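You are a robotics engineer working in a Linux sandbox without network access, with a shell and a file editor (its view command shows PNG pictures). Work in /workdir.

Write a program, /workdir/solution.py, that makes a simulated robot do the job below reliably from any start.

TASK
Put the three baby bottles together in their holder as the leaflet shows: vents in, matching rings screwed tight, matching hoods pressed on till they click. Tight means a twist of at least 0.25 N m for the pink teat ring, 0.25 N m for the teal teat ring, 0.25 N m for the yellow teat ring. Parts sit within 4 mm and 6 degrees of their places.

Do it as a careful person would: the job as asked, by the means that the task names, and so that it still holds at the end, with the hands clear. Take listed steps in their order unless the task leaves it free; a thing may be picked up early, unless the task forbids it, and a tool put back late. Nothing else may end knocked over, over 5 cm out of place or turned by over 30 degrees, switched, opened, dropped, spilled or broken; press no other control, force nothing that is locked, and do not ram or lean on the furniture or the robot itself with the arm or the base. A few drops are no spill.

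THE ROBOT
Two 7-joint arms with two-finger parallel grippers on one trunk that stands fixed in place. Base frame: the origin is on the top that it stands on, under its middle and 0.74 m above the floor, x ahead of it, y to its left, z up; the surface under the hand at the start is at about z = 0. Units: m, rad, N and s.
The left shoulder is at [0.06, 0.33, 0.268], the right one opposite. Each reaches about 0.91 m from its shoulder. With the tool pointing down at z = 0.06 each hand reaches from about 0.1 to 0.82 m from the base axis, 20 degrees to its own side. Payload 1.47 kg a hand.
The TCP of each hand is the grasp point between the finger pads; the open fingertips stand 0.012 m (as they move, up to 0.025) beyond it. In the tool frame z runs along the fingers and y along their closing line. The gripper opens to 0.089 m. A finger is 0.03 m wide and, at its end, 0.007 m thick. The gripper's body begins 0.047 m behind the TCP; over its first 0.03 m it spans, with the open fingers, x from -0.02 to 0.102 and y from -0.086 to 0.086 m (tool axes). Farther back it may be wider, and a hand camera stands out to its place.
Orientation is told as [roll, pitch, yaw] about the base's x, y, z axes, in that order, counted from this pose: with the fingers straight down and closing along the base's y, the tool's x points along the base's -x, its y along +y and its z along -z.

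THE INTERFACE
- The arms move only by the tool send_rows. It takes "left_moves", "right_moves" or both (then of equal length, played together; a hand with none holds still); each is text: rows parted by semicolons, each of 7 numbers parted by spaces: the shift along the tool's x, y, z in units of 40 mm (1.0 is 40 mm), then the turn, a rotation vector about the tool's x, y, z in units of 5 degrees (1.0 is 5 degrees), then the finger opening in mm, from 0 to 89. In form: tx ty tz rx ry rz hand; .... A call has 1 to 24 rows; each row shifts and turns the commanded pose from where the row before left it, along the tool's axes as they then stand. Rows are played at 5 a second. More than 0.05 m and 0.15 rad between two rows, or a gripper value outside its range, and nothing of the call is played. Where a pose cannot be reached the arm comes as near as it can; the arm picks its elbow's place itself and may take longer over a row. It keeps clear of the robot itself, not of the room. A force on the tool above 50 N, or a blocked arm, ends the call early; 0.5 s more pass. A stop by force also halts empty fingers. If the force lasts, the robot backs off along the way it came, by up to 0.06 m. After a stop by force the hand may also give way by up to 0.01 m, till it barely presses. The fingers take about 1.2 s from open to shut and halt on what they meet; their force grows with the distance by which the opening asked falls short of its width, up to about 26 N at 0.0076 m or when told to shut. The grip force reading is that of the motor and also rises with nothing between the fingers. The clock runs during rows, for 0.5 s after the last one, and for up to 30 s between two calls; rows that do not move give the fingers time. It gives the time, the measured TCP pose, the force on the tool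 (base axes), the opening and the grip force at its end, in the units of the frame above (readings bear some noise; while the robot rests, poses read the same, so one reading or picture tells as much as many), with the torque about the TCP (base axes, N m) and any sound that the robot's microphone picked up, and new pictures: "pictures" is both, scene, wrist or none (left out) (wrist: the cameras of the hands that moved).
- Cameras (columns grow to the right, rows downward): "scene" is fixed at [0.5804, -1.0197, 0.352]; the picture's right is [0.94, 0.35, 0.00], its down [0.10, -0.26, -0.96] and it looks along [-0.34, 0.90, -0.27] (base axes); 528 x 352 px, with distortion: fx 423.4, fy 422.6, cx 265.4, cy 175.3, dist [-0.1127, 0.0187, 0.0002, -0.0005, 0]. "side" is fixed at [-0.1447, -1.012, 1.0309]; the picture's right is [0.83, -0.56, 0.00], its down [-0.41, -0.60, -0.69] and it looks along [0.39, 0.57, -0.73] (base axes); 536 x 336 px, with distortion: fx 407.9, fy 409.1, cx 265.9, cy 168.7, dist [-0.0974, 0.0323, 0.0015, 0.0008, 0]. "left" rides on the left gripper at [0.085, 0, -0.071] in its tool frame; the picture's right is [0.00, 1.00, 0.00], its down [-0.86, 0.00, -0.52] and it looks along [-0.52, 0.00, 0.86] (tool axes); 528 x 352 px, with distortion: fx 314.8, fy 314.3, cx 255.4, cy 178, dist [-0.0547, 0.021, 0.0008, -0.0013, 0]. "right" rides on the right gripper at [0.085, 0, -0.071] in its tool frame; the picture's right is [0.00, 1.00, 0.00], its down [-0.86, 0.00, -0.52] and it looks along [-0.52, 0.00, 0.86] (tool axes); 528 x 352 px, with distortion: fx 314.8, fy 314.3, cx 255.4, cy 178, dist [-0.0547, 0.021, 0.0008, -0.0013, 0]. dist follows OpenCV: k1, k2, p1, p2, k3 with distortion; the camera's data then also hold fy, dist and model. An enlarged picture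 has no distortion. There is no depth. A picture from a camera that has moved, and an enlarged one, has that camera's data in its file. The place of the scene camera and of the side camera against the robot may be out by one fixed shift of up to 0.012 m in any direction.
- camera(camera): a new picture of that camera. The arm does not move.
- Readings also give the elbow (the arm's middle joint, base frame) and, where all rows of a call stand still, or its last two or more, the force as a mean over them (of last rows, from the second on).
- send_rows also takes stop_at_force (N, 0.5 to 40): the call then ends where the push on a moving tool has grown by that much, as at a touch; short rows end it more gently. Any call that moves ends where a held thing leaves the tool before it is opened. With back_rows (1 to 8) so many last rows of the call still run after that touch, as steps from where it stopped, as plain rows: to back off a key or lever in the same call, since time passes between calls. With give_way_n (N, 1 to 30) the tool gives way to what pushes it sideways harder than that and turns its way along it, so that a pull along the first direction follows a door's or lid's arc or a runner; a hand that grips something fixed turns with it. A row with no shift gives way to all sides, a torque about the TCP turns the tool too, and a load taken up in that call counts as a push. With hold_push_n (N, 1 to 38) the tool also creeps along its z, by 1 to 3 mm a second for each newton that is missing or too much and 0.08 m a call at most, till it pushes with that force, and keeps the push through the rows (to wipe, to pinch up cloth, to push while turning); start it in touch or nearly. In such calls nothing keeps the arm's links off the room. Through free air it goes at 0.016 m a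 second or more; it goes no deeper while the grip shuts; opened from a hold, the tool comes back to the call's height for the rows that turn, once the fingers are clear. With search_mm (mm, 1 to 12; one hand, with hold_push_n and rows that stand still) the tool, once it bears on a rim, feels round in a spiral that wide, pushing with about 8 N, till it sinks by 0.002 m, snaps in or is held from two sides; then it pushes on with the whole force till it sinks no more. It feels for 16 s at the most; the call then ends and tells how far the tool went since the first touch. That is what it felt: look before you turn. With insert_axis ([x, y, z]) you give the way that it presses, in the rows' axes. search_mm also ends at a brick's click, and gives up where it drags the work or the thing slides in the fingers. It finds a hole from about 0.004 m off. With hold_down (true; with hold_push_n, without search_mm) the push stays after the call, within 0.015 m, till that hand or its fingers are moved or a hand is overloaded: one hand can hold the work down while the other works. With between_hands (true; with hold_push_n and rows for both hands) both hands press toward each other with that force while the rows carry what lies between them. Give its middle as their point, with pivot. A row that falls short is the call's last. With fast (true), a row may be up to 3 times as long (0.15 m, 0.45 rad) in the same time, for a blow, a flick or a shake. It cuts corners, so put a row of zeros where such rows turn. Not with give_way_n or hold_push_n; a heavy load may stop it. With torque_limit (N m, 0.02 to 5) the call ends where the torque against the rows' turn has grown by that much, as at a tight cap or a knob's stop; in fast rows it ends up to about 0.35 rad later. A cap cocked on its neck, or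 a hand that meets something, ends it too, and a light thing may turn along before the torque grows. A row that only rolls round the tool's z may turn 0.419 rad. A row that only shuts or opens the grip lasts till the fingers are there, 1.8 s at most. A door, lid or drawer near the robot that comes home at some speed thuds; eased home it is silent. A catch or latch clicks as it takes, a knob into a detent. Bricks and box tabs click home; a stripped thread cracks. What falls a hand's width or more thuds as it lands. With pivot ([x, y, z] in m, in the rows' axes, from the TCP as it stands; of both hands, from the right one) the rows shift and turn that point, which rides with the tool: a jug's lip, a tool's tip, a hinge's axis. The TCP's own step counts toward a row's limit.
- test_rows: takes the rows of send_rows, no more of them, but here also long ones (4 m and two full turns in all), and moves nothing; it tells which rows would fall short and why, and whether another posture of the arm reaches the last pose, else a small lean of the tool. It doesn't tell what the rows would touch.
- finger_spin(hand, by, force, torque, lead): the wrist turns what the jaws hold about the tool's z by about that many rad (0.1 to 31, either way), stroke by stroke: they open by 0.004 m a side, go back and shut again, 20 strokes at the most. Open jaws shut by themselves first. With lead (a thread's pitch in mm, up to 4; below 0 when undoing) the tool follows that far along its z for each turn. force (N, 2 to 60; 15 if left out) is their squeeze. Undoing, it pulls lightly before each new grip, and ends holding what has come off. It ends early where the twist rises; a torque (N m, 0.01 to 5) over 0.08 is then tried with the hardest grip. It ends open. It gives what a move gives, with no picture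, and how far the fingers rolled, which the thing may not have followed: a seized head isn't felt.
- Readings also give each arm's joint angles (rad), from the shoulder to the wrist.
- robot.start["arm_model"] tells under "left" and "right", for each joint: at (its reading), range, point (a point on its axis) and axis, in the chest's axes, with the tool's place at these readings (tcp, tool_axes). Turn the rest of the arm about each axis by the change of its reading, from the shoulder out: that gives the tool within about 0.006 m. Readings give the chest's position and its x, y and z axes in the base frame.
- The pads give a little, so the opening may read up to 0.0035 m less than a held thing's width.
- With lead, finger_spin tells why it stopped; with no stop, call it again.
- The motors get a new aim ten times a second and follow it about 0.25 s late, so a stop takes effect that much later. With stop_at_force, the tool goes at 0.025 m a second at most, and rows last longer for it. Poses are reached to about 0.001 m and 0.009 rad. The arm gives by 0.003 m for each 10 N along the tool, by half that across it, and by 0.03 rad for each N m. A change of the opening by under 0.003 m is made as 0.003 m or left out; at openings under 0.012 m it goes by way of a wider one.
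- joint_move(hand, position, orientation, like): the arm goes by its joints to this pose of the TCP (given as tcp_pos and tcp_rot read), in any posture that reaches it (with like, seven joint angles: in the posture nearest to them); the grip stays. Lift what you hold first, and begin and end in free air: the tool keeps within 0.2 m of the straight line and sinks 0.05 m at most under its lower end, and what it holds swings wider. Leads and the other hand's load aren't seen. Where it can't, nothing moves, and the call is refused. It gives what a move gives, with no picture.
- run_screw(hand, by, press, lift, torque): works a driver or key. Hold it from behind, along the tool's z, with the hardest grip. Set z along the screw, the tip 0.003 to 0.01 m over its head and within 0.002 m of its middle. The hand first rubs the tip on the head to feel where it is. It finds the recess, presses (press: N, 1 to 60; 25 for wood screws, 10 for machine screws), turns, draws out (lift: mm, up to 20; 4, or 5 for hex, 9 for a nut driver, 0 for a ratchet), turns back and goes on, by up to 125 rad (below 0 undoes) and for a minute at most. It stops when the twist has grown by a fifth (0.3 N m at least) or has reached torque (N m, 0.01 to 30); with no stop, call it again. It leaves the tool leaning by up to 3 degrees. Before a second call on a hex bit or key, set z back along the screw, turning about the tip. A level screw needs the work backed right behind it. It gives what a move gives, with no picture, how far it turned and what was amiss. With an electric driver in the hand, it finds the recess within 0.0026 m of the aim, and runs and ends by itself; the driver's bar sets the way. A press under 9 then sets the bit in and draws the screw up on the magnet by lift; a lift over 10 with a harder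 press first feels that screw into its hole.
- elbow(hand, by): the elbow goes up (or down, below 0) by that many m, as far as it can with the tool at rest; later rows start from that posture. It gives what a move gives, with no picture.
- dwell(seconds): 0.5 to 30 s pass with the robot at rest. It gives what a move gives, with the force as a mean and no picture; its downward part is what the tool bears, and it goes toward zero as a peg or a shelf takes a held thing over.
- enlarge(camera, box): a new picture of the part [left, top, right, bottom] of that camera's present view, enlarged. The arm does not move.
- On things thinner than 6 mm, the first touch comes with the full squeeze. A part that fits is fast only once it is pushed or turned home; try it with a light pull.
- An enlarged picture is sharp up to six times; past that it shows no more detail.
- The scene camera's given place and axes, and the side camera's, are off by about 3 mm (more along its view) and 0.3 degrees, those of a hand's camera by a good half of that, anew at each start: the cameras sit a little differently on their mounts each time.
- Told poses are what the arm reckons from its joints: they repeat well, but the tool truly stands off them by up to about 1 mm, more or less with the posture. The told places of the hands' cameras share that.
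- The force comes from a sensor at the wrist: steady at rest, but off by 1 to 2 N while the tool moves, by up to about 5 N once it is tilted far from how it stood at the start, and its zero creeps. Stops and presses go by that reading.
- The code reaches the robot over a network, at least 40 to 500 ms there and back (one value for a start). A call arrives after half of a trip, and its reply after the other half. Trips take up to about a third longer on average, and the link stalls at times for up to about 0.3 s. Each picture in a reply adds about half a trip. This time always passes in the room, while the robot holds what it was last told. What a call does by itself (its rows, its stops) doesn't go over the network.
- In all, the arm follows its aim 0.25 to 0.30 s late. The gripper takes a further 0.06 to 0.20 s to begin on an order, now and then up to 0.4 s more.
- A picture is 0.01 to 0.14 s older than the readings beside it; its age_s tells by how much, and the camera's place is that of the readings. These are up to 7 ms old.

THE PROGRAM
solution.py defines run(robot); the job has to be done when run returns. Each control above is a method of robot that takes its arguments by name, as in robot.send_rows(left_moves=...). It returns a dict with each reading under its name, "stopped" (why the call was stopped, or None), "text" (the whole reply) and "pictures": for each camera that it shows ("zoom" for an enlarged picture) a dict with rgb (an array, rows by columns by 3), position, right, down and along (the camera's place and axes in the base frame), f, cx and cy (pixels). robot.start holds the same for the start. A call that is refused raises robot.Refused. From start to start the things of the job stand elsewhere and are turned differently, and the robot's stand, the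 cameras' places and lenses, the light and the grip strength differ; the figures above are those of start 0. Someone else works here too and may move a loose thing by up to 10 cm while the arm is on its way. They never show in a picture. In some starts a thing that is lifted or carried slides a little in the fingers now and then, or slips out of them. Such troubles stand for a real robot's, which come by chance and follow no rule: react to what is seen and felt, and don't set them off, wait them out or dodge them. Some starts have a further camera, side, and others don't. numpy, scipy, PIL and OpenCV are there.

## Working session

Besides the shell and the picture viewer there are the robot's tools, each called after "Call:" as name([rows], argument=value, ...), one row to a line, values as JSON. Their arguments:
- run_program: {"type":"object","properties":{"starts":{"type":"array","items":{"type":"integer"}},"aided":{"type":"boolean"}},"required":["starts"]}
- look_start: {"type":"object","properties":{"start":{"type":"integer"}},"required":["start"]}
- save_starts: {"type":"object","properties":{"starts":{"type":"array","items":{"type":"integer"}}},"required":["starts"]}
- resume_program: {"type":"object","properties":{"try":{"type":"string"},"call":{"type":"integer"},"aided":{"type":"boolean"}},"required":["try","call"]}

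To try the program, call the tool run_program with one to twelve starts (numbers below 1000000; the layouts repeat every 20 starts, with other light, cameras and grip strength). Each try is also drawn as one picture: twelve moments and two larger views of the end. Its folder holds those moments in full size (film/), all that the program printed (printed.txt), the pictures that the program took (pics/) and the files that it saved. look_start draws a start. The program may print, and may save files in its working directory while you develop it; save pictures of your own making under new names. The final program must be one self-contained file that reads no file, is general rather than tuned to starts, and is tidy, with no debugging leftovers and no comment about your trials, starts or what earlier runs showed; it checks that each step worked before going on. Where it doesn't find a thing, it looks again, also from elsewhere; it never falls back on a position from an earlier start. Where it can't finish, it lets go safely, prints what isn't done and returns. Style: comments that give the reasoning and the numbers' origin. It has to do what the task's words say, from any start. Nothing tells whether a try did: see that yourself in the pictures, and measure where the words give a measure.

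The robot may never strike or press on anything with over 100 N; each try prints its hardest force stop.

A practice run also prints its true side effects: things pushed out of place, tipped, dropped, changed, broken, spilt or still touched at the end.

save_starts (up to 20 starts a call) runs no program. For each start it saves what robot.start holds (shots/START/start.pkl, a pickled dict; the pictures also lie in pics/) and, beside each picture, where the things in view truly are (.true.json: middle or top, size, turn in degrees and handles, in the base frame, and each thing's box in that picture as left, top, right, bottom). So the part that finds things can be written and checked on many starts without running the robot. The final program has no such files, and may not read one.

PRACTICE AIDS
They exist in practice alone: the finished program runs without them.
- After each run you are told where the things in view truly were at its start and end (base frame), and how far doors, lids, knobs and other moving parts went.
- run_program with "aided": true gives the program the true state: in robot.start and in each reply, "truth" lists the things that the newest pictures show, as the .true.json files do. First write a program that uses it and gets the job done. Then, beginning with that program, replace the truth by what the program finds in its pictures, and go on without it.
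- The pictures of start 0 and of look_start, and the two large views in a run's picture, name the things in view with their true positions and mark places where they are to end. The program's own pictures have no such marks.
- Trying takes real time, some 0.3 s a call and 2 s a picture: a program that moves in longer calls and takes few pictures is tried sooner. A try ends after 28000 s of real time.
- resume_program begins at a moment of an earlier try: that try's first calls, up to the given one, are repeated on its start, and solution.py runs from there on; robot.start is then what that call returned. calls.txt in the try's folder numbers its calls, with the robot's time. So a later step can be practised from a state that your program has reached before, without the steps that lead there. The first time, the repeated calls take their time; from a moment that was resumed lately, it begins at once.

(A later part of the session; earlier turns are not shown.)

```bash
cd /workdir; cat src/30_things.py; cat runs/042_start90/printed.txt; cat runs/042_start85/printed.txt
```

```text
# ----------------------------------------------------------------------------- the things of the job

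# What a pixel may show. OWN stands for a part's own colour, RIM for the strip round its outline.
UNKNOWN, TABLE, PLAIN, CLEAR, OWN, RIM = range(6)
PAINT = {"pink": 6, "teal": 7, "yellow": 8, "blue": 9}
COLOURS = ("pink", "teal", "yellow")


class Shape:
    """A solid of revolution. Its z runs up its axis, from its lowest point as it is assembled.
    pieces: convex slices, each (its look, [(z, radius), ...]), measured in enlarged pictures.
    waist: where the pads take it: its z and its width there, how far that lies in from the
        fingertips at most, and how far below it they may reach without touching the table.
    rests: the tilts, in degrees, at which it can lie on the table.
    seat: the height of its lowest point when it has been set in its place on the holder.
    entry: from how far above that it can meet anything on its way in."""

    CELL, SPAN = 0.0005, 0.07

    def __init__(self, name, pieces, waist, rests, seat, entry):
        self.name, self.waist, self.rests, self.seat, self.entry = name, waist, np.radians(rests), seat, entry
        around = heading(np.arange(32) * np.pi / 16)
        self.pieces = [(look, np.vstack([r * around + z * UP for z, r in rings])) for look, rings in pieces]
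        self.profile = np.vstack([rings for _, rings in pieces])
        self.height, self.radius = self.profile.max(0)
        self.bound = np.hypot(self.height / 2, self.radius)
        # Signed distances in the half plane (z, radius), as a table.
        rows, cols = int((self.height + 2 * self.SPAN) / self.CELL), int((self.radius + self.SPAN) / self.CELL)
        z, r = np.arange(rows) * self.CELL - self.SPAN, np.arange(cols) * self.CELL
        inside = (r < self.radius_at(z)[:, None]).astype(np.uint8)
        self.table = self.CELL * (cv2.distanceTransform(1 - inside, cv2.DIST_L2, 5)
                                  - cv2.distanceTransform(inside, cv2.DIST_L2, 5))

    def radius_at(self, z):
        return np.interp(z, *self.profile.T, left=0, right=0)

    def postures(self, tilts=None, count=16):
        """(tilt, towards) for each of its rests, or of these tilts, at so many headings."""
        return [(tilt, towards) for tilt in (self.rests if tilts is None else tilts)
                for towards in np.arange(count if np.sin(tilt) > 0.3 else 1) * 2 * np.pi / count]

    def lowest(self, tilt):
        """Height of its lowest point over its base point."""
        return (self.profile @ [np.cos(tilt), -np.sin(tilt)]).min()


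BOTTLE = Shape("bottle", [(OWN, [(0, 0.0255), (0.003, 0.028), (0.080, 0.028)]),
                          (CLEAR, [(0.080, 0.0275), (0.093, 0.027), (0.106, 0.0215)]),
                          (CLEAR, [(0.106, 0.0215), (0.118, 0.0215)])],
               waist=(0.078, 0.056, 0.0145, 1), rests=(0, 90, 180), seat=0.008, entry=0.024)
VENT = Shape("vent", [(OWN, [(0, 0.004), (0.061, 0.004)]),
                      (OWN, [(0.061, 0.004), (0.0862, 0.0178), (0.0935, 0.0178)]),
                      (OWN, [(0.0935, 0.021), (0.1027, 0.021)])],
             waist=(0.0985, 0.042, 0.009, 1), rests=(79, 10, 180), seat=0.032, entry=0.094)
RING = Shape("teat ring", [(OWN, [(0, 0.0285), (0.0145, 0.0285)]),
                           (OWN, [(0.0145, 0.0258), (0.023, 0.026), (0.0255, 0.024)]),
                           (PLAIN, [(0.0255, 0.0185), (0.032, 0.0185), (0.043, 0.007)]),
                           (PLAIN, [(0.043, 0.006), (0.057, 0.006), (0.0605, 0.003)])],
             waist=(0.011, 0.057, 0.008, 0.008), rests=(0, 90, 120), seat=0.1185, entry=0.017)
HOOD = Shape("hood", [(OWN, [(0, 0.0288), (0.024, 0.0288), (0.0475, 0.0197), (0.0515, 0.015)])],
             waist=(0.016, 0.0575, 0.0115, 0.012), rests=(0, 90, 112, 180), seat=0.130, entry=0.02)
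SHAPES = (BOTTLE, VENT, RING, HOOD)  # in the leaflet's order
RING_HOME = 0.1135  # the height of a ring's foot once it is screwed down


class Part:
    """A bottle, vent, ring or hood, and where it is believed to be."""

    def __init__(self, shape, colour, base=(0, 0, 0), axis=UP):
        self.shape, self.colour, self.paint = shape, colour, PAINT[colour]
        self.base, self.axis = np.array(base, float), unit(axis)
        self.paints, self.hollow = [self.paint], shape is BOTTLE
        self.seen = False  # is its place known?
        self.resting = True  # does it rest on something level, in one of its usual ways?
        self.fast = False  # has it been screwed tight or clicked on?
        self.pinch = np.zeros(3)  # along which line it is squeezed oval, and by what share of its width

    def __str__(self):
        return f"{self.colour} {self.shape.name}"

    def at(self, z):
        return self.base + z * self.axis

    @property
    def middle(self):
        return self.at(self.shape.height / 2)

    @property
    def tilt(self):
        return angle_between(self.axis, UP)

    def copy(self, base=None, axis=None, resting=True):
        part = Part(self.shape, self.colour, self.base if base is None else base, self.axis if axis is None else axis)
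        part.resting = resting
        return part

    def rested(self, tilt, towards=0.0, spot=(0, 0, 0)):
        """A copy that rests on the table with its middle over a spot."""
        axis = heading(towards) * np.sin(tilt) + UP * np.cos(tilt)
        return self.copy(spot - axis * [1, 1, 0] * self.shape.height / 2 - UP * self.shape.lowest(tilt), axis)

    def spheres(self):
        """Spheres (x, y, z, radius) on its axis that cover it."""
        shape, z = self.shape, np.linspace(0.008, self.shape.height - 0.008, 7)
        radii = np.maximum(shape.radius_at(z - 0.006), shape.radius_at(z + 0.006)) + 0.001
        return np.column_stack([self.base + z[:, None] * self.axis, radii])

    def put(self, like):
        self.base, self.axis, self.resting, self.seen = like.base.copy(), like.axis.copy(), like.resting, True

    def move(self, shift, spin=(0, 0, 0)):
        """Shift it, and spin it about its middle."""
        middle, self.axis = self.middle + shift, turn(spin) @ self.axis
        self.base = middle - self.axis * self.shape.height / 2

    def freedom(self):
        """How far a fit may shift and turn it: axes, and the six spreads along and about them.
        What stands flat keeps its height and stays level."""
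        axes = frame_about(self.axis)
        axes = axes_from_xz(np.cross(axes[:, 1], UP), UP)
        if not self.resting:
            return axes, [0.02, 0.02, 0.02, 0.3, 0.3, 0.3]
        if abs(self.axis[2]) > 0.9999:
            return axes, [0.03, 0.03, 0.0002, 1e-5, 1e-5, 1e-5]
        return axes, [0.03, 0.03, 0.002, 0.02 + 0.2 * self.axis[2] ** 2, 0.04, 0.6]

    def pieces(self):
        axes = frame_about(self.axis)
        axes -= np.outer(self.pinch, unit(self.pinch) @ axes)
        return [(self.paint if look == OWN else look, self.base + points @ axes.T)
                for look, points in self.shape.pieces]

    def distance(self, points):
        shape = self.shape
        out = norm(points - self.middle) - shape.bound
        near = out < shape.SPAN
        d = points[near] - self.base
        z = d @ self.axis
        row = np.clip((z + shape.SPAN) / shape.CELL + 0.5, 0, len(shape.table) - 1).astype(int)
        col = np.minimum(norm(d - z[:, None] * self.axis) / shape.CELL + 0.5, shape.table.shape[1] - 1)
        out[near] = np.maximum(out[near], shape.table[row, col.astype(int)])
        return out


class Hold(Part):
    """A part as it sits at the fingers, placed in the tool's frame. Its axis leans from the tool's
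    -z by lean, towards the camera or else askew of it, and its point at height z lies at (x, depth)
    in that frame."""

    def __init__(self, part, lean, z, x, depth, width, askew=0.0):
        axis = heading(askew) * np.sin(lean) - UP * np.cos(lean)
        super().__init__(part.shape, part.colour, np.array([x, 0, depth]) - z * axis, axis)
        self.part, self.lean, self.z, self.width = part, lean, z, width
        self.tries = 0  # how often it has been on its way to be set down

    @classmethod
    def by_waist(cls, part, lean):
        """A leaning finger's lower corner would meet the table before a low waist lay on the pad.
        The waist is then shifted towards that corner, 15 mm from the pad's middle."""
        z, width, inset, room = part.shape.waist
        if part.shape is BOTTLE and abs(lean) > np.pi / 2:  # from its foot's end, its waist is out of reach
            z = 0.03
        sin, cos = max(abs(np.sin(lean)), 0.01), max(np.cos(lean), 0.3)
        across = np.clip(0.015 - 0.4 * room / sin, 0, 0.009)
        inset = np.clip((room - (0.015 - across) * sin) / cos, 0.005, inset)
        return cls(part, lean, z, -np.sign(lean) * across, finger_reach(width) - inset, width)

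    @classmethod
    def by_tube(cls, vent, lean, z=None):
        """A vent by its 8 mm tube, near the pads' corner that has to clear the table when it lies.
        The pads end 4 mm short of the cone, unless that slants away beyond the fingertips."""
        across = 0.010 * np.clip(4 * (VENT.rests[0] - abs(lean)), -1, 1)
        z = z or (0.042 + across if abs(lean) < np.radians(100) else 0.045)
        return cls(vent, lean, z, np.sign(lean) * across, finger_reach(0.008) - 0.005, 0.008)

    @classmethod
    def by_tip(cls, vent, lean):
        """As far down a lying vent's tube as the fingertips can get round it."""
        return cls.by_tube(vent, lean, 0.026)

    @classmethod
    def kinds(cls, part):
        return (cls.by_waist, cls.by_tube, cls.by_tip) if part.shape is VENT else (cls.by_waist,)

    @classmethod
    def behind(cls, part, top, lean, askew):
        """Not a hold but a push: the shut fingertips stand 10 mm off a lying part's top or foot, and
        8 mm above its axis. At lean 0 they point at that end."""
        off = 0.010 + 0.015 * np.sin(lean) - 0.008 * np.cos(lean)
        lean, z = (lean, part.shape.height + off) if top else (np.pi - lean, -off)
        return cls(part, lean, z, 0, finger_reach(0.012) + 0.008, 0.012, askew)

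    def tool_poses(self, part, spins):
        """The parts are round, so the tool may stand at any spin about a part's axis."""
        R = frame_about(part.axis) @ turn(UP * spins[:, None]) @ frame_about(self.axis).T
        return part.base - R @ self.base, R

    def tool_pose(self, part, near):
        """Of these poses, the one whose axes are nearest to the given ones."""
        now = near @ self.axis
        R = turn(unit(np.cross(now, part.axis)) * angle_between(now, part.axis)) @ near
        return part.base - R @ self.base, R

    def carried(self, p, R, slide=0.006):
        """The part in the room when the tool is at (p, R). It can slide and swing in the pads'
        plane; out of it, it only seems to move, by the camera's own error."""
        part = self.copy(p + R @ self.base, R @ self.axis)
        part.pinch = R @ self.pinch
        part.freedom = lambda: (R, [slide, 0.0005, slide, 0.005, slide / 0.03, 0.005])
        return part


class Fixture:
    """A white thing made of boxes that stands level. Its x runs along its length.
    BOXES: (middle, half sizes, lean about x), measured in pictures; it is searched for by the first."""

    BOXES, CORNER = (), 0.0
    YAWS, NEAREST = (0, 180), 0.05  # it is searched for at these turns (degrees), from this x on
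    SUPPORT = 0.4  # the share of its outline that has to show; a likeness elsewhere has less
    paint, paints, hollow = PLAIN, (), True

    def __init__(self, place=(0, 0), yaw=0.0):
        self.base, self.yaw = np.array([place[0], place[1], 0.0]), yaw

    def __str__(self):
        return type(self).__name__.lower()

    @property
    def middle(self):
        return self.base

    @property
    def axes(self):
        return turn(UP * self.yaw)

    def to_world(self, points):
        return self.base + np.asarray(points, float) @ self.axes.T

    def move(self, shift, spin=(0, 0, 0)):
        self.base, self.yaw = self.base + shift * np.array([1, 1, 0]), self.yaw + spin[2]

    def freedom(self):
        return np.eye(3), [0.03, 0.03, 1e-5, 1e-5, 1e-5, 0.2]

    def boxes(self):
        axes = self.axes
        return [(self.base + axes @ middle, axes @ turn([lean, 0, 0]), np.array(half))
                for middle, half, lean in self.BOXES]

    def pieces(self):
        arc = heading((np.arange(16) + 0.5) * np.pi / 8)
        signs = np.vstack([np.sign(arc) + UP, np.sign(arc) - UP])
        rounding = self.CORNER * np.vstack([arc, arc])
        return [(PLAIN, middle + (signs * (half - self.CORNER * (1 - UP)) + rounding) @ axes.T)
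                for middle, axes, half in self.boxes()]

    def distance(self, points):
        return np.min([box_distance(points, *box) for box in self.boxes()], 0)


class Holder(Fixture):
    BOXES, CORNER = [((0, 0, 0.016), (0.128, 0.042, 0.016), 0)], 0.01
    WELLS = (-0.086, 0.0, 0.086)
    paints = [PAINT[colour] for colour in COLOURS]  # on its labels
    order = None  # the colours of its wells, once the labels are read

    def well(self, colour):
        return self.to_world([self.WELLS[self.order.index(colour)], 0, 0])


class Stand(Fixture):
    BOXES = [((0, 0, 0.101), (0.107, 0.032, 0.002), 0), ((0, 0, 0.002), (0.11, 0.042, 0.002), 0),
             ((-0.105, 0, 0.052), (0.002, 0.032, 0.05), 0), ((0.105, 0, 0.052), (0.002, 0.032, 0.05), 0)]


class Leaflet(Fixture):
    BOXES = [((0, 0, 0.002), (0.21, 0.0965, 0.002), 0), ((0, -0.003, 0.1325), (0.21, 0.002, 0.161), -0.61)]
    YAWS, NEAREST, SUPPORT = (-120, -58), 0.4, 0.3  # it faces the robot; its back is against a white wall

    def wall_distance(self, points):
        """The leaflet stands with its back to a wall."""
        return self.base[0] + 0.08 - points[..., 0]


Trouble: the blue vent can't be reached.
Trouble: the blue vent can't be reached.
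Trouble: the blue vent can't be reached.
Trouble: the blue vent can't be reached.
Trouble: the blue vent can't be reached.
Trouble: the blue vent can't be reached.
Trouble: the blue vent can't be reached.
Trouble: the blue vent can't be reached.
The pink teat ring is tight, at 0.42 N m.
The teal teat ring is tight, at 0.41 N m.
Trouble: the pink hood is not where it was.
Not done: yellow: vent in, teat ring screwed tight, hood clicked on.
Trouble: the yellow bottle has slipped out.
The pink teat ring is tight, at 0.43 N m.
Trouble: no clear way for the left arm.
Trouble: no clear way for the left arm.
Trouble: no clear way for the left arm.
Trouble: no clear way for the left arm.
Trouble: no clear way for the left arm.
Trouble: no clear way for the left arm.
The teal teat ring is tight, at 0.36 N m.
The yellow teat ring is tight, at 0.36 N m.
All three bottles are put together.
```

```bash
cd /workdir; cat /tmp/t11.py; cat /tmp/t12.py; cat /tmp/keep.py; cat tools/x_log.py; ls tools; cat tools/pv.py
```

```text
import sys,glob; sys.path.insert(0,'/workdir/tools')
from top import *
F_={}
for f in sorted(glob.glob('/workdir/runs/03*_start*/v001.pkl')):
    F_[int(f.split('start')[1].split('/')[0])%20]=f
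ST=[]
r0=Mover.route
def route(s,h,goal):
    t=time.process_time(); P=r0(s,h,goal); t=time.process_time()-t
    if P is None: ST.append((0,t,9,9,9,9))
    elif len(P)>1:
        q=np.vstack([np.linspace(a,b,40) for a,b in zip(P,P[1:])]); g=s.gaps(h,q,s.tool_spheres(h))
        ST.append((1,t,g[0].min(),min(g[0][0],g[0][-1]),g[2].min(),min(g[2][0],g[2][-1])))
    return P
Mover.route=route
seed=int(sys.argv[1])
for L,f in sorted(F_.items())[int(sys.argv[2])::int(sys.argv[3])]:
    D=pickle.load(open(f,'rb')); j=job(D['scene'],L); g=np.random.default_rng(seed*100+L); ST.clear()
    for t in j.scene.parts: t.move(g.normal(size=3)*[.001,.001,0],[0,0,g.normal()*.02])
    j.scene.holder.move(g.normal(size=3)*.0007,[0,0,g.normal()*.005])
    t=time.process_time(); j.work(); A=np.array(ST); k=A[:,2].argmin(); k2=A[:,4].argmin()
    print(seed,L,'OK' if all(j.stage(c)==4 for c in COLOURS) else 'FAIL','%ds'%(time.process_time()-t),'routes %d fail %d %.0fs things %.3f (end %.3f) robot %.3f (end %.3f)'%(len(A),(A[:,0]==0).sum(),A[:,1].sum(),*A[k,2:4],*A[k2,4:6]),' '.join(o for o in j.o if o[0] in'!PRS' or 'TABLE' in o),flush=True)
import sys,glob; sys.path.insert(0,'/workdir/tools')
from top import *
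import traceback
r0=Mover.route
def route(s,h,goal):
    t=time.process_time(); P=r0(s,h,goal); t=time.process_time()-t
    e=s.gaps(h,np.array([s.joints(h),goal]),s.tool_spheres(h))
    if P is None or e[0].min()<.02:
        m=P and s.gaps(h,np.vstack([np.linspace(a,b,40) for a,b in zip(P,P[1:])]),s.tool_spheres(h))[0].min()
        print(h,'ok' if P else 'NONE',[f.name for f in traceback.extract_stack()][3:-2],np.round(e,3).tolist(),m,s.load[h],s.joints(h).round(2),goal.round(2),flush=True)
    return P
Mover.route=route
D=pickle.load(open('/workdir/runs/040_start65/v001.pkl','rb')); j=job(D['scene'],5); j.work(); print(j.o)
KEEP=True; TMAX=2200; TRMAX=8


# ---- development logging (not part of the final program)
import time as _time, pickle as _pk, traceback as _tb, builtins as _bi
np.set_printoptions(precision=4,suppress=True,linewidth=220)
_L=open('log.txt','w'); _J={}; _N=Counter(); _T=[]
def _log(*a):
    m=_J.get('job'); _bi.print('%6.1f %5.0f #%d'%(m.mover.state['t'] if m else 0,_time.process_time(),_N['calls']),*a,file=_L,flush=True)
def print(*a):
    _log('PRINT',*a); _T.append(' '.join(map(str,a)))
    if str(a[0]).startswith('Trouble'):
        _N['tr']+=1; _log('   at',__import__('sys').exc_info()[0].__name__,[f.name for f in _tb.extract_tb(__import__('sys').exc_info()[2])][1:])
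        if _N['tr']<12 and _J.get('last'): _pk.dump(_J['last'],open('tr%02d.pkl'%_N['tr'],'wb'))
def _snap(sc): return dict(parts=[(p.base.copy(),p.axis.copy(),p.seen,p.resting,p.fast) for p in sc.parts],fix=[x and (x.base.copy(),x.yaw) for x in(sc.holder,sc.stand,sc.leaflet)],order=sc.holder and sc.holder.order,stacks={c:[sc.parts.index(p) for p in s] for c,s in sc.stacks.items()})
_NAME={'bottle':'%s bottle','vent':'vent tube%.0s','teat ring':'%s teat ring','hood':'%s bottle hood'}
def _err(part,truth):
    T=[t for t in truth or() if t['name']==(_NAME[part.shape.name]%part.colour if isinstance(part,Part) else 'bottle holder')]
    if not T: return '?'
    if not isinstance(part,Part): return '%s dyaw %.1f'%(((part.base-T[0]['centre'])*1e3).round(1)[:2],(np.degrees(part.yaw)-T[0]['yaw']+90)%180-90)
    t=min(T,key=lambda t:norm(part.middle-t['centre'])); return '%s tilt %.0f/%.0f'%(((part.middle-t['centre'])*1e3).round(1),np.degrees(part.tilt),t['tilt'])
class _R:
    def __init__(s,r): s.r=r; s.start=r.start; s.Refused=r.Refused
    def __getattr__(s,n):
        def f(**a):
            _N['calls']+=1; q0=n=='joint_move' and _J['job'].mover.joints(a['hand'])
            if _J['job'].mover.state['t']>TMAX or _N['tr']>TRMAX: raise RuntimeError('dev limit')
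            try: d=getattr(s.r,n)(**a)
            except s.Refused as e: _log('  REFUSED',n,str(e)[:150],a.get('hand'),np.round(q0,2),np.round(a.get('like',0),2),'other',_J['job'].mover.joints(other(a.get('hand'))).round(2)); raise
            if n=='camera': _J['pic']=d; _N['pics']+=1
            elif n=='send_rows':
                h='left' if 'left_moves' in a else 'right'
                _log('    rows',h[0],a[h+'_moves'].count(';')+1,{k:v for k,v in a.items() if 'moves' not in k and k!='insert_axis'} or '',d[h+'_tcp_pos'],'F',d[h+'_wrist_force'],'Tz',d[h+'_torque'][2],'op',d[h+'_opening'],(d['stopped'] or '')[:140],d.get('heard') or '')
            elif n=='joint_move':
                e=np.abs(np.array(d[a['hand']+'_joint angles'])-a['like']).max()
                if e>.3 or d['stopped'] or d.get('heard'): _log('    JM',a['hand'],'off %.2f'%e,d['stopped'],d.get('heard'),q0.round(2),np.round(a['like'],2),np.round(d[a['hand']+'_joint angles'],2),'other',_J['job'].mover.joints(other(a['hand'])).round(2))
            return d
        return f
def _wrap(cls,name,show):
    f=getattr(cls,name)
    def g(self,*a,**k):
        _log(name,show(self,*a,**k)); return f(self,*a,**k)
    setattr(cls,name,g)
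def _w(w): return w and '%s %s lean %.0f cost %.1f at %s'%(w.hand,w.hold.part,np.degrees(w.hold.lean),w.cost,w.p)
for _n in('pick','push','put'): _wrap(Job,_n,lambda s,w,c=None:'%s %s'%(_w(w and w[0]),c or ''))
for _n in('screw','click'): _wrap(Job,_n,lambda s,p,st:st)
_wrap(Job,'make_room',lambda s,p,w:w)
_wrap(Job,'approach',lambda s,w,c=None:_w(w))
_survey=Eyes.survey
def _sv(self):
    _log('survey'); _J['views']=[]; pre=_snap(self.scene)
    try: _survey(self)
    finally:
        V,_J['views']=_J['views'],None; _N['sv']+=1; truth=[t for v in V for t in v['reply'].get('truth') or()]
        if 1<_N['sv']<5 or any(not p.seen for p in self.scene.parts) and _N['sv']<7: _pk.dump(dict(views=V,pre=pre,post=_snap(self.scene)),open('sv%02d.pkl'%_N['sv'],'wb'))
        _log('  surveyed',len(V),'unseen',[str(p) for p in self.scene.parts if not p.seen],{c:len(s) for c,s in self.scene.stacks.items()},self.scene.holder and self.scene.holder.order)
        if truth: _log('  err',_err(self.scene.holder,truth),[_err(p,truth) for p in self.scene.parts if p.seen])
Eyes.survey=_sv
_ml=Eyes.measure_load
def _m(v,h,p,R):
    b=_ml(v,h,p,R); _J['sup']=edge_support([v],b); return b
Eyes.measure_load=staticmethod(_m)
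_view=Eyes.view
def _vw(self,hand,depth=2.0):
    h=self.mover.load[hand]; before=h and (h.base.copy(),h.axis.copy()); sn=_snap(self.scene)
    v=_view(self,hand,depth); _J['view']=v
    rec=dict(hand=hand,depth=depth,reply=_J['pic'],state={k:x for k,x in self.mover.state.items() if k!='pictures'},mounts={k:m.copy() for k,m in self.mounts.items()},scene=sn,load=h and (self.scene.parts.index(h.part),h.lean,h.z,h.width,*before))
    if _J.get('views') is not None: _J['views'].append(rec)
    else:
        _J['last']=rec
        if KEEP: _N['kept']+=1; _pk.dump(rec,open('v%03d.pkl'%_N['kept'],'wb'))
    if h: _log('   load',h.part,'moved',((h.at(h.z)-before[0]-h.z*before[1])*1e3).round(1),'%.1f deg'%np.degrees(angle_between(h.axis,before[1])),'sup %.2f'%_J['sup'],'err',_err(h.carried(*self.mover.pose(hand)),_J['pic'].get('truth')))
    return v
Eyes.view=_vw
_look=Job.look
def _lk(self,hand,point,colour=None,part=None):
    t=part or (self.scene.stacks[colour][-1] if colour and self.scene.stacks[colour] else self.scene.holder if colour else None); b=t and t.middle.copy()
    try: _look(self,hand,point,colour,part)
    finally:
        v=_J['view']
        if t: _log('   look',_N['kept'],t,'moved',((t.middle-b)*1e3).round(1),'ev %.2f/%.2f'%evidence([v],t),'edge %d/%d'%edge_counts([v],t,self.scene.things()),'err',_err(t,_J['pic'].get('truth')))
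Job.look=_lk
KEEP=False; TMAX=1500; TRMAX=12
def run(robot):
    if 'arm_model' not in robot.start: robot.start['arm_model']=MODEL0
    job=_J['job']=Job(_R(robot))
    try: job.work(); job.finish()
    except Exception: _log(_tb.format_exc()); _T.append(_tb.format_exc()[-100:])
    _bi.print('t=%.0f cpu=%.0f calls=%d pics=%d'%(job.mover.state['t'],_time.process_time(),_N['calls'],_N['pics']),' | '.join(x.replace('Trouble: ','')[:110] for x in _T)[-900:])
base0.py
bias.py
build.sh
cat.py
ds.py
ev.py
evall.sh
exp.sh
fake.py
kin0.py
lay.py
lf.py
mont.py
ovl_arm.py
pl.py
pv.py
rv.py
sc.py
scmap.py
summ.py
top.py
tw.py
x_dbg.py
x_hold.py
x_hood.py
x_log.py
x_model0.py
x_probe.py
x_survey.py
x_tight.py
"offline test with vents lying against things, bottles and vents only: pv.py first last"
import sys; sys.path.insert(0,'/workdir/tools')
from top import *
def crowd(j):
    sc,g=j.scene,j.g
    for v in sc.parts[3:6]: v.seen=False
    for v in sc.parts[3:6]:
        while not v.seen:
            spot=np.array([g.uniform(.11,.56),g.uniform(-.17,.57),0]); h=g.uniform(0,7)
            if min(t.distance(spot[None]+.01*UP)[0] for t in sc.things() if t is not sc.stand)<.025: continue
            if norm(spot-sc.stand.base)>.2 and sc.distance(spot[None]+.01*UP)[0]>.06 and g.random()<.7: continue
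            for k in range(150):
                c=v.rested(VENT.rests[0],h+g.normal()*k*.003,spot+heading(g.uniform(0,7))*k*.0002)
                if not free(sc,c,-.002) and sc.stand.distance(c.spheres()[:,:3]*[1,1,0]+.003*UP).min()<0: c.base=c.base+.004*UP
                if free(sc,c,-.002): v.put(c); break
def mk(n):
    j=make(n,0); crowd(j); j.due=lambda:[c for c in Job.due(j) if j.stage(c)<2]; j.PATIENCE=4; return j
if __name__=='__main__':
  for n in ([int(a) for a in sys.argv[2:]] if sys.argv[1]=='l' else range(int(sys.argv[1]),int(sys.argv[2]))):
    j=mk(n); t=time.process_time(); j.work(); ok=all(j.stage(c)==2 for c in COLOURS)
    if not ok: cv2.imwrite('/tmp/pv%d.png'%n,top(j.scene,420)[...,::-1])
    print(n,'OK' if ok else 'FAIL','%ds'%(time.process_time()-t),' '.join(o for o in j.o if not o.startswith(('b:','>L','>R')))[:260],flush=True)
```

```bash
cd /workdir; cat src/60_eyes.py; cat src/20_arms.py
```

```text
# ----------------------------------------------------------------------------- looking


class Eyes:
    """Keeps the scene up to date with the hand cameras, which see best and can be taken anywhere."""

    # For the left arm: the camera's place, and the bearing and slant of its view in degrees.
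    # With their mirror images, these views show the table from both sides, past the arms' feet.
    SURVEY = [((0.22, 0.50, 0.50), 0, 20), ((0.42, 0.52, 0.48), 180, 28), ((0.48, 0.33, 0.50), -90, 15),
              ((0.42, 0.14, 0.48), 180, 28), ((0.20, 0.12, 0.50), 0, 22)]
    NOOKS = [(0.0, 0.55), (0.0, 0.15), (0.55, 0.3), (0.55, 0.65), (0.25, 0.72), (0.45, 0.05), (-0.08, 0.33)]
    ENOUGH = 40  # points of an outline, 3 pixels apart, to tell by whether a thing is there

    def __init__(self, mover):
        self.mover, self.scene = mover, mover.scene
        self.mounts = {hand: np.zeros(6) for hand in HANDS}
        self.calibrated = False

    # --- taking views

    def view(self, hand, depth=2.0):
        """A picture, with the robot blanked out as far as it is nearer than depth. A part in the
        hand is measured, and then blanked out too."""
        mover, (p, R) = self.mover, self.mover.pose(hand)
        view = View(mover.robot.camera(camera=hand)["pictures"][hand], p, R, self.mounts[hand])
        pad, tip = mover.opening(hand) / 2 - 0.001, finger_reach(mover.opening(hand)) + 0.0015
        for side in (-1, 1):
            finger = [(x, side * (pad + out), tip - back) for x in (-0.0165, 0.0165)
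                      for out, back in ((0, 0), (0.01, 0), (0, 0.07), (0.02, 0.04), (0.04, 0.07))]
            fill(view.labels, view.project(p + finger @ R.T), UNKNOWN)
        hold = mover.load[hand]
        if hold:
            if hold.shape is HOOD:  # its thin wall gives in the grip
                hold.pinch[1] = max(1 - mover.opening(hand) / hold.width, 0)
            view.labels[view.mask(self.measure_load(view, hold, p, R))] = UNKNOWN
        for arm in HANDS:
            centres, radii = mover.body(arm)
            near = norm(centres - view.position) - radii < depth
            if arm == hand:
                near[len(ARM_SPHERES) - 4:] = False  # its own wrist is behind the camera
            view.hide(centres[near], radii[near])
        self.set_backdrop(view)
        return view

    def set_backdrop(self, view):
        for thing in filter(None, (self.scene.mast, self.scene.leaflet)):
            view.backdrop |= view.mask(thing)

    @staticmethod
    def measure_load(view, hold, p, R):
        """Where the part now sits in the fingers. Mostly it has stayed put; only if its outline is
        not there is it sought further off, and swung about the pads. A vent's flange that faces the
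        camera shows the same ellipse at two slants, so there a swing needs much more to speak for it."""
        best, doubt = hold.carried(p, R, slide=0.001), 0.7 if hold.shape is VENT and hold.lean > 0.4 else 0.1
        grip, axis = best.at(hold.z), best.axis
        fit([view], [best], reaches=(0.003, 0.002, 0.0015))
        most = max(edge_support([view], best) + 0.17, 0.5)
        for swing in (0, 0.25, -0.25, 0.55, -0.55) if most < 0.9 else ():
            part = hold.carried(p, R)
            part.move(np.zeros(3), R[:, 1] * swing)
            part.move(grip - part.at(hold.z))
            fit([view], [part], reaches=(0.012, 0.008, 0.006, 0.004, 0.003, 0.002, 0.0015))
            support = edge_support([view], part) - doubt * angle_between(part.axis, axis)
            if support > most:
                best, most = part, support
        hold.base, hold.axis = (best.base - p) @ R, best.axis @ R
        return best

    def look_from(self, hand, places, alongs, rolls=(0, 0.3, -0.3, 0.6, -0.6)):
        """Take a camera to the handiest of these places. Gives a list of one view, or of none."""
        mover, rolls = self.mover, np.array(rolls)
        mover.use(hand)
        poses = [camera_poses(place, along, rolls) for place, along in zip(places, alongs)]
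        q, index = mover.arms[hand].solve(*(np.concatenate(column) for column in zip(*poses)), swivels=(0, 0.6, -0.6))
        cost = norm((q - mover.joints(hand)) * JOINT_WEIGHTS) + np.abs(q[:, 2]) + 3 * np.abs(rolls[index % len(rolls)])
        clear = mover.slack(hand, q).min(1) >= 0 if len(q) else []
        handiest = [q[i] for i in np.argsort(cost) if clear[i]][:3]
        return [self.view(hand)] if any(mover.travel(hand, posture) for posture in handiest) else []

    def look_at(self, point, bearings, slants=(0.5, 0.25), distances=(0.38,)):
        """One view of a point along one of the bearings, if either camera can get it."""
        things = [thing for thing in self.scene.things() if thing.distance(point[None])[0] > 0.003]
        for slant, hand in itertools.product(slants, HANDS[::1 if point[1] > 0 else -1]):
            alongs = [heading(bearing) * np.sin(slant) - UP * np.cos(slant) for bearing in bearings]
            sights = [(point - along * far, along) for along in alongs for far in distances
                      if not hidden(point[None], point - along * far, things)[0]]
            views = self.look_from(hand, *zip(*sights), rolls=(0, 0.5, -0.5, 1.2, -1.2, np.pi)) if sights else []
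            if views:
                return views
        return []

    def look_round(self, point):
        """Views of a point from three sides."""
        first = self.mover.random.uniform(0, 2.1)
        return [view for k in range(3) for view in self.look_at(point, first + 2.1 * k + np.array([0, 0.5, -0.5]))]

    # --- the whole table

    def survey(self):
        """Look the table over, and bring the scene into line with what shows."""
        scene, mover, views = self.scene, self.mover, []
        for hand in sorted(HANDS, key=lambda hand: -norm(mover.joints(hand) - mover.parked(hand))):
            side = mover.arms[hand].side
            for place, bearing, slant in self.SURVEY:
                along = heading(side * np.radians(bearing)) * np.sin(np.radians(slant)) - UP * np.cos(np.radians(slant))
                views += self.look_from(hand, [np.array(place) * [1, side, 1]], [along])
        self.find_fixtures(views)
        self.check_parts(views)
        find_parts(views, self.missing(), scene.things())
        if not self.calibrated:
            fit(views, [thing for thing in scene.things() if thing is not scene.leaflet], scene.things(),
                reaches=(0.008, 0.006, 0.005, 0.004, 0.003, 0.003), calibrate=True)
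            self.calibrated = True
        if scene.holder.order is None:
            self.read_holder(views)
        self.search(views)

    def find_fixtures(self, views):
        scene = self.scene
        scene.leaflet = find_fixture(views, Leaflet) or scene.leaflet
        for view in views:
            self.set_backdrop(view)
        others = [thing for thing in scene.things() if thing not in (scene.holder, scene.stand)]
        if scene.holder:
            self.follow_holder(views)
        else:
            scene.holder = find_fixture(views, Holder, others)
        if not scene.holder:
            for y in (0.2, -0.2):
                views += self.look_round(np.array([0.25, y, 0.0]))
            scene.holder = find_fixture(views, Holder, others)
        if not scene.holder:
            raise Trouble("the holder is not to be seen")
        scene.stand = find_fixture(views, Stand, others + [scene.holder]) or scene.stand

    def follow_holder(self, views):
        """Fit the holder anew, or find it if it has been moved; what is in it goes along."""
        scene, holder = self.scene, self.scene.holder
        before, others = Holder(holder.base, holder.yaw), [thing for thing in scene.things() if thing is not holder]
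        fit(views, [holder], others)
        if edge_support(views, holder, others) < 0.5:
            found = find_fixture(views, Holder, [thing for thing in others if isinstance(thing, Fixture)]) or before
            holder.base, holder.yaw = found.base, before.yaw + wrap(2 * (found.yaw - before.yaw)) / 2
        if norm(holder.base - before.base) + 0.1 * abs(holder.yaw - before.yaw) > 0.003:
            for part in itertools.chain(*scene.stacks.values()):
                part.base = holder.to_world((part.base - before.base) @ before.axes)

    def check_parts(self, views):
        """Forget the places of the parts that are no longer there. One that sits askew in its well
        counts as loose again."""
        for part in self.scene.loose():
            part.seen = part.seen and self.shows(views, part)
        for stack in self.scene.stacks.values():
            while stack and self.stack_shows(views, stack) is False:
                part = stack.pop()
                part.resting = part.fast = False
                part.seen = self.shows(views, part) and part.tilt > 0.07

    def find_in_wells(self, views):
        """A missing part may be in its seat, where little of it shows."""
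        scene = self.scene
        for part, colour in itertools.product(scene.loose(), COLOURS):
            if not part.seen and scene.fits(part, colour):
                seat = scene.seat(part, colour)
                if self.stack_shows(views, scene.stacks[colour] + [seat], least=0.5):
                    part.put(seat)
                    scene.stacks[colour].append(part)

    def shows(self, views, part, within=0.03):
        """Fit a part where it is believed to be. Is it there?"""
        others, fitted = [thing for thing in self.scene.things() if thing is not part], part.copy(resting=part.resting)
        fit(views, [fitted], others)
        fitted = best_rest(views, fitted, others)
        amount, sure = evidence(views, fitted)
        there = amount > 0.15 and sure > 0.5 and edge_support(views, fitted, others) > 0.3
        if there and norm(fitted.middle - part.middle) < within:
            part.put(fitted)
            return True
        return False

    def stack_shows(self, views, stack, least=0.3):
        """The same for the parts in a well, which has 2 mm of play. The one on top has to show its
        outline; None if too little of that is in sight to tell."""
        others, fitted = [thing for thing in self.scene.things() if thing not in stack], [part.copy() for part in stack]
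        fit(views, fitted, others, reaches=(0.007, 0.004, 0.003, 0.002), together=True)
        counts = [edge_counts(views, part, others + fitted) for part in fitted]
        top_shows = counts[-1][1] >= self.ENOUGH
        near, looked = counts[-1] if top_shows else np.sum(counts, 0)
        if looked < self.ENOUGH:
            return None
        shift = (fitted[0].base - stack[0].base) * [1, 1, 0]
        if len(views) == 1:  # the more one view slants, the less it tells about the distance
            sight = unit(stack[-1].middle - views[0].position) * [1, 1, 0]
            shift -= sight * (shift @ sight)
        if near < least * looked or norm(shift) > 0.006:
            return False
        for part in stack:
            part.base = part.base + shift
        return True if top_shows else None

    def missing(self):
        held = [hold.part for hold in self.mover.load.values() if hold]
        return [part for part in self.scene.parts if not part.seen and part not in held]

    def search(self, views):
        """Find the parts whose places are unknown: in the views at hand, then from round where they
        were last, then in the nooks that those views show badly."""
        last = [part.middle * [1, 1, 0] for part in self.missing() if part.base.any()]
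        nooks = [np.array([x, side * y, 0.0]) for side in (1, -1) for x, y in self.NOOKS]
        for spots in ([], last, nooks):
            if self.missing():
                for spot in spots:
                    views += self.look_round(spot) if spots is last else self.look_at(spot, np.arange(8) * np.pi / 4)
                self.find_in_wells(views)
                find_parts(views, self.missing(), self.scene.things())
                find_parts(views, self.missing(), self.scene.things(), resting=False)

    def read_holder(self, views):
        """The labels are on one of the holder's long sides; look at either till they can be read."""
        holder = self.scene.holder
        for aside, side in itertools.product((0, 0.5, -0.5), (1, -1)):
            holder.order = read_labels(views, holder)
            if holder.order:
                return
            bearings = holder.yaw - side * np.pi / 2 + aside + np.array([0, 0.25, -0.25])
            label = holder.to_world([0, side * 0.042, 0.016])
            views += self.look_at(label, bearings, (0.7, 0.5, 0.35), (0.36, 0.3, 0.44))
        raise Trouble("the holder's labels can't be read")

    # --- close by

    def close_view(self, hand, point):
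        p, R = self.mover.pose(hand)
        return self.view(hand, depth=norm(point - p - R @ CAMERA_AT) + 0.02)

    def well_shows(self, view, colour):
        """Is a well's stack where it is believed to be, or else the holder? None if neither is in sight."""
        scene, holder = self.scene, self.scene.holder
        shown = self.stack_shows([view], scene.stacks[colour]) if scene.stacks[colour] else None
        if shown is not None:
            return shown
        fitted, others = Holder(holder.base, holder.yaw), [thing for thing in scene.things() if thing is not holder]
        fit([view], [fitted], others, reaches=(0.007, 0.004, 0.003))
        near, looked = edge_counts([view], fitted, others)
        if looked < self.ENOUGH:
            return None
        if near < 0.4 * looked or norm(fitted.base - holder.base) > 0.008:
            return False
        if not scene.stacks[colour]:
            holder.base, holder.yaw = fitted.base, fitted.yaw
        return True

    def check_round(self, view, point):
        """Make sure that nothing within the hand's sweep of a point has come or gone."""
        things = self.scene.things()
        gone = [part for part in self.scene.loose() if part.seen and norm((part.middle - point)[:2]) < 0.15
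                and np.subtract(*view.votes(part)) < -0.3]
        come = [centre for paint in PAINT.values() for area, centre in strays(view, paint, things)
                if area > 6e-4 and norm((view.on_plane(centre, 0.03) - point)[:2]) < 0.15]
        if gone or come:
            raise Trouble("something has been moved")


# ----------------------------------------------------------------------------- the robot's body

# The right arm as spheres (link, x, y, z, radius), from its foot and with all joints at zero,
# laid over pictures of it. The left arm is its mirror image.
ARM_SPHERES = np.array([
    (0, 0, 0, -0.022, 0.068), (0, 0, 0, 0.04, 0.054), (0, 0, 0, 0.08, 0.054), (0, 0, 0, 0.12, 0.054),
    (0, 0, 0, 0.16, 0.054), (0, -0.085, 0, 0.035, 0.035),
    (1, 0, 0, 0.21, 0.054), (1, 0, 0, 0.268, 0.056), (1, 0, 0.035, 0.268, 0.056),
    (2, 0, 0.085, 0.268, 0.055), (2, 0, 0.085, 0.32, 0.05), (2, 0, 0.075, 0.37, 0.052),
    (2, 0, 0.03, 0.385, 0.054), (2, 0, 0, 0.40, 0.056), (2, 0, 0, 0.455, 0.052),
    (3, 0.015, 0, 0.51, 0.054), (3, 0.0525, 0, 0.561, 0.054), (3, 0.0525, -0.03, 0.561, 0.052),
    (4, 0.0525, -0.085, 0.561, 0.048), (4, 0.02, -0.075, 0.60, 0.046), (4, -0.02, -0.035, 0.63, 0.05),
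    (4, -0.025, 0, 0.675, 0.047), (4, -0.025, 0, 0.725, 0.044),
    (5, -0.025, 0, 0.775, 0.043), (5, -0.025, -0.035, 0.815, 0.042), (5, -0.025, -0.06, 0.86, 0.038),
    (5, -0.025, -0.058, 0.9035, 0.043),
    (6, -0.025, 0, 0.9035, 0.045), (6, -0.06, 0, 0.9035, 0.043), (6, -0.101, 0, 0.905, 0.047),
    (6, -0.101, 0, 0.945, 0.043), (7, -0.101, 0, 0.985, 0.044)])

CAMERA_AT = np.array([0.085, 0.0, -0.071])  # the hand camera in the tool frame, as specified
CAMERA_AXES = np.column_stack([(0, 1, 0), unit((-0.86, 0, -0.52)), unit((-0.52, 0, 0.86))])
FULLY_OPEN = 0.089
JOINT_WEIGHTS = np.array([1.5, 1.5, 1.0, 1.0, 0.6, 0.6, 0.35])  # how much of the arm each joint swings


def finger_reach(opening):
    """How far the fingertips stand beyond the TCP. They swing on 55 mm links, which gives the
    specified 12 mm when open and 25 mm at the most."""
    return np.sqrt(0.055 ** 2 - (opening / 2 - 0.009) ** 2) - 0.030


def hand_spheres(opening):
    """The gripper as spheres (x, y, z, radius) in the tool frame."""
    tip, pad = finger_reach(opening), opening / 2
    # The knuckle's corner lies 50 mm from its hinge, 0.45 rad outside the link to the finger.
    link = np.arctan2(pad - 0.009, tip + 0.030) + 0.45
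    hinge, boss = np.array([0.035, -0.091]), np.array([pad + 0.026, tip - 0.061])
    corner = hinge + 0.050 * np.array([np.sin(link), np.cos(link)])
    pads, rest = [], []
    for side in (-1, 1):
        for x in (-0.0122, -0.004, 0.004, 0.0122):
            pads.append((x, side * (pad + 0.0035), tip - 0.0035, 0.004))
        for back in (0.011, 0.02, 0.029, 0.037):
            pads += [(x, side * (pad + 0.006), tip - back, 0.006) for x in (-0.0105, 0, 0.0105)]
        for x in (-0.008, 0.008):
            rest += [(x, side * (pad + 0.011), tip - 0.046, 0.009), (x, side * boss[0], boss[1], 0.009),
                     (x, side * (pad / 2 + 0.0155), tip / 2 - 0.061, 0.008)]
        for y, z in (corner, (corner + boss) / 2, (corner + hinge) / 2):
            rest.append((0, side * y, z, 0.009))
    rest += [(x, y, -0.060, 0.015) for x in (-0.012, 0.012) for y in (-0.037, -0.013, 0.013, 0.037)]
    rest += [(0, y, -0.085, 0.031) for y in (-0.024, 0, 0.024)]
    rest += [(0, y, -0.118, 0.037) for y in (-0.02, 0.02)] + [(0, 0, -0.150, 0.044)]
    rest += [(-0.043, 0, z, 0.021) for z in (-0.099, -0.119)]  # the box on the gripper's back
    rest += [(0.092, 0, -0.083, 0.021), (0.072, 0, -0.103, 0.010), (0.058, 0, -0.116, 0.010),
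             (0.044, 0, -0.128, 0.010)]  # the camera and its bracket
    return np.array(pads + rest)


def camera_poses(place, along, rolls):
    """Tool poses that put the hand camera at a place, looking along a direction. At roll 0 the
    picture's bottom, where the fingers show, is its far side."""
    along = unit(along)
    right = unit(np.cross(UP, along))
    right = right * np.cos(rolls)[:, None] + np.cross(along, right) * np.sin(rolls)[:, None]
    R = axes_from_xz(right, np.broadcast_to(along, right.shape)) @ CAMERA_AXES.T
    return place - R @ CAMERA_AT, R


class Arm:
    """Kinematics of one arm, for many postures at once."""

    def __init__(self, model, chest):
        self.limits = np.array(model["range"], float)
        self.limits[3, 0] = 0.6  # the elbow is straight at 0.4; this keeps 3 mm of reach in hand
        self._set_joints(np.array(model["point"]) + chest, unit(model["axis"]))
        self.tcp = np.array(model["tcp"]) + chest
        self.tool = Rotation.from_matrix(np.array(model["tool_axes"]).T).as_matrix()
        # The model is given at the start's posture: carry it back to all joints at zero.
        self.tcp, self.tool, points, axes = (a[0] for a in self._chain(-np.array([model["at"]])))
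        self._set_joints(points, axes)
        self.foot = self.points[0] * [1, 1, 0]
        self.side = np.sign(self.foot[1])  # +1 for the left arm
        self.link = ARM_SPHERES[:, 0].astype(int)
        self.centres = self.foot + ARM_SPHERES[:, 1:4] * [1, -self.side, 1]
        self.radii = ARM_SPHERES[:, 4]

    def _set_joints(self, points, axes):
        self.points, self.axes = points, axes
        self.cross = np.array([np.cross(np.eye(3), a) for a in axes])

    def _links(self, q):
        """Each link's turn and shift from the zero posture."""
        R, t = [np.tile(np.eye(3), (len(q), 1, 1))], [np.zeros((len(q), 3))]
        sin, cos = np.sin(q)[..., None, None], np.cos(q)[..., None, None]
        for j, K in enumerate(self.cross):
            joint = R[j] @ self.points[j] + t[j]
            R.append(R[j] @ (np.eye(3) + sin[:, j] * K + (1 - cos[:, j]) * (K @ K)))
            t.append(joint - R[-1] @ self.points[j])
        return np.stack(R, 1), np.stack(t, 1)

    def _chain(self, q):
        R, t = self._links(q)
        points = np.einsum("njab,jb->nja", R[:, :7], self.points) + t[:, :7]
        axes = np.einsum("njab,jb->nja", R[:, :7], self.axes)
        return R[:, 7] @ self.tcp + t[:, 7], R[:, 7] @ self.tool, points, axes

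    def pose(self, q):
        p, R = self._chain(np.atleast_2d(q))[:2]
        return (p, R) if np.ndim(q) == 2 else (p[0], R[0])

    def spheres(self, q, on_tool):
        """Centres of the arm's spheres, then of those that ride on the tool, and all radii."""
        R, t = self._links(np.atleast_2d(q))
        arm = np.einsum("nsab,sb->nsa", R[:, self.link], self.centres) + t[:, self.link]
        at_zero = self.tcp + on_tool[:, :3] @ self.tool.T
        hand = at_zero @ np.swapaxes(R[:, 7], 1, 2) + t[:, 7, None]
        return np.concatenate([arm, hand], 1), np.concatenate([self.radii, on_tool[:, 3]])

    def follow(self, p, R, q, steps=6, swivel=1.0):
        """Least joint motion from postures q to poses (p, R), which is how the arm follows rows.
        A small swivel keeps joint 3, and with it the elbow's lean. Also tells which got there."""
        q, weight = np.array(q, float), np.array([1, 1, swivel, 1, 1, 1, 1.0])
        for step in range(steps + 1):
            at, axes_now, points, axes = self._chain(q)
            miss = Rotation.from_matrix(R @ np.swapaxes(axes_now, 1, 2)).as_rotvec()
            miss = np.hstack([p - at, 0.3 * miss])  # 0.3 m makes turns comparable to shifts
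            if step == steps or norm(miss).max() < 2e-5:
                return q, norm(miss) < 5e-4
            J = np.concatenate([np.cross(axes, at[:, None] - points), 0.3 * axes], 2) * weight[:, None]
            gain = np.linalg.solve(np.swapaxes(J, 1, 2) @ J + 2e-5 * np.eye(6), miss[..., None])
            dq = (J @ gain)[..., 0] * weight
            q += dq * np.minimum(1, 0.5 / np.maximum(np.abs(dq).max(1), 1e-9))[:, None]

    def solve(self, p, R, swivels=(0.0,), flips=(1,)):
        """Elbow-up postures for the poses (p, R): (postures, index of each one's pose)."""
        index = np.tile(np.arange(len(p)), len(swivels) * len(flips))
        swivel = np.repeat(swivels, len(p) * len(flips))
        flip = np.tile(np.repeat(flips, len(p)), len(swivels))
        p, R = p[index], R[index]
        # First guess: a two-link arm reaches the wrist, and the wrist turns as a ball joint.
        upper, fore = self.points[3] - self.points[1], self.points[5] - self.points[3]
        a, b, lean_a, lean_b = norm(upper), norm(fore), np.arctan2(*upper[::2]), np.arctan2(*fore[::2])
        offset = self.tool.T @ (self.points[5] - self.tcp)
        sense = self.axes[0, 2]
        q = np.zeros((len(p), 7))
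        q[:, 2] = swivel
        beside = np.zeros((len(p), 3))
        for _ in range(3):
            wrist = p + R[:, :, 2] * offset[2] + beside - self.points[1]
            far = np.clip(norm(wrist), abs(a - b) + 0.02, a + b - 0.002)
            q[:, 1] = (np.arctan2(norm(wrist[:, :2]), wrist[:, 2]) - lean_a
                       - np.arccos((a * a + far * far - b * b) / (2 * a * far)))
            q[:, 3] = np.pi - np.arccos((a * a + b * b - far * far) / (2 * a * b)) + lean_a - lean_b
            q[:, 0], q[:, 4:] = 0, 0
            reached = self._chain(q)[2][:, 5] - self.points[1]
            q[:, 0] = sense * (np.arctan2(wrist[:, 1], wrist[:, 0]) - np.arctan2(reached[:, 1], reached[:, 0]))
            M = np.swapaxes(self._links(q)[0][:, 4], 1, 2) @ R @ self.tool.T
            q[:, 4] = sense * np.arctan2(flip * M[:, 1, 2], flip * M[:, 0, 2])
            q[:, 5] = flip * np.arccos(np.clip(M[:, 2, 2], -1, 1))
            q[:, 6] = sense * np.arctan2(flip * M[:, 2, 1], -flip * M[:, 2, 0])
            points = self._chain(q)[2]
            beside = points[:, 5] - points[:, 6]
            beside -= R[:, :, 2] * np.sum(beside * R[:, :, 2], 1)[:, None]
        q, good = self.follow(p, R, q, steps=14, swivel=0.2)
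        q[:, ::2] = wrap(q[:, ::2])
        good &= self.room(q) > 0
        return q[good], index[good]

    def elbow_rise(self, q):
        """The upward share of the direction in which the elbow stands off the line from shoulder to wrist."""
        shoulder, elbow, wrist = np.swapaxes(self._chain(q)[2][:, 1::2], 0, 1)
        line = unit(wrist - shoulder)
        return unit(np.cross(line, np.cross(elbow - shoulder, line)))[:, 2]

    def room(self, q):
        """How far the joints stay from their limits, less a reserve: at a limit the arm would
        swing its elbow instead. The reserve is largest for the rolling joints, which drift most."""
        reserve = np.array([0.15, 0.12, 0.15, 0.05, 0.2, 0.12, 0.25])
        return (np.minimum(q - self.limits[:, 0], self.limits[:, 1] - q) - reserve).min(-1)
```

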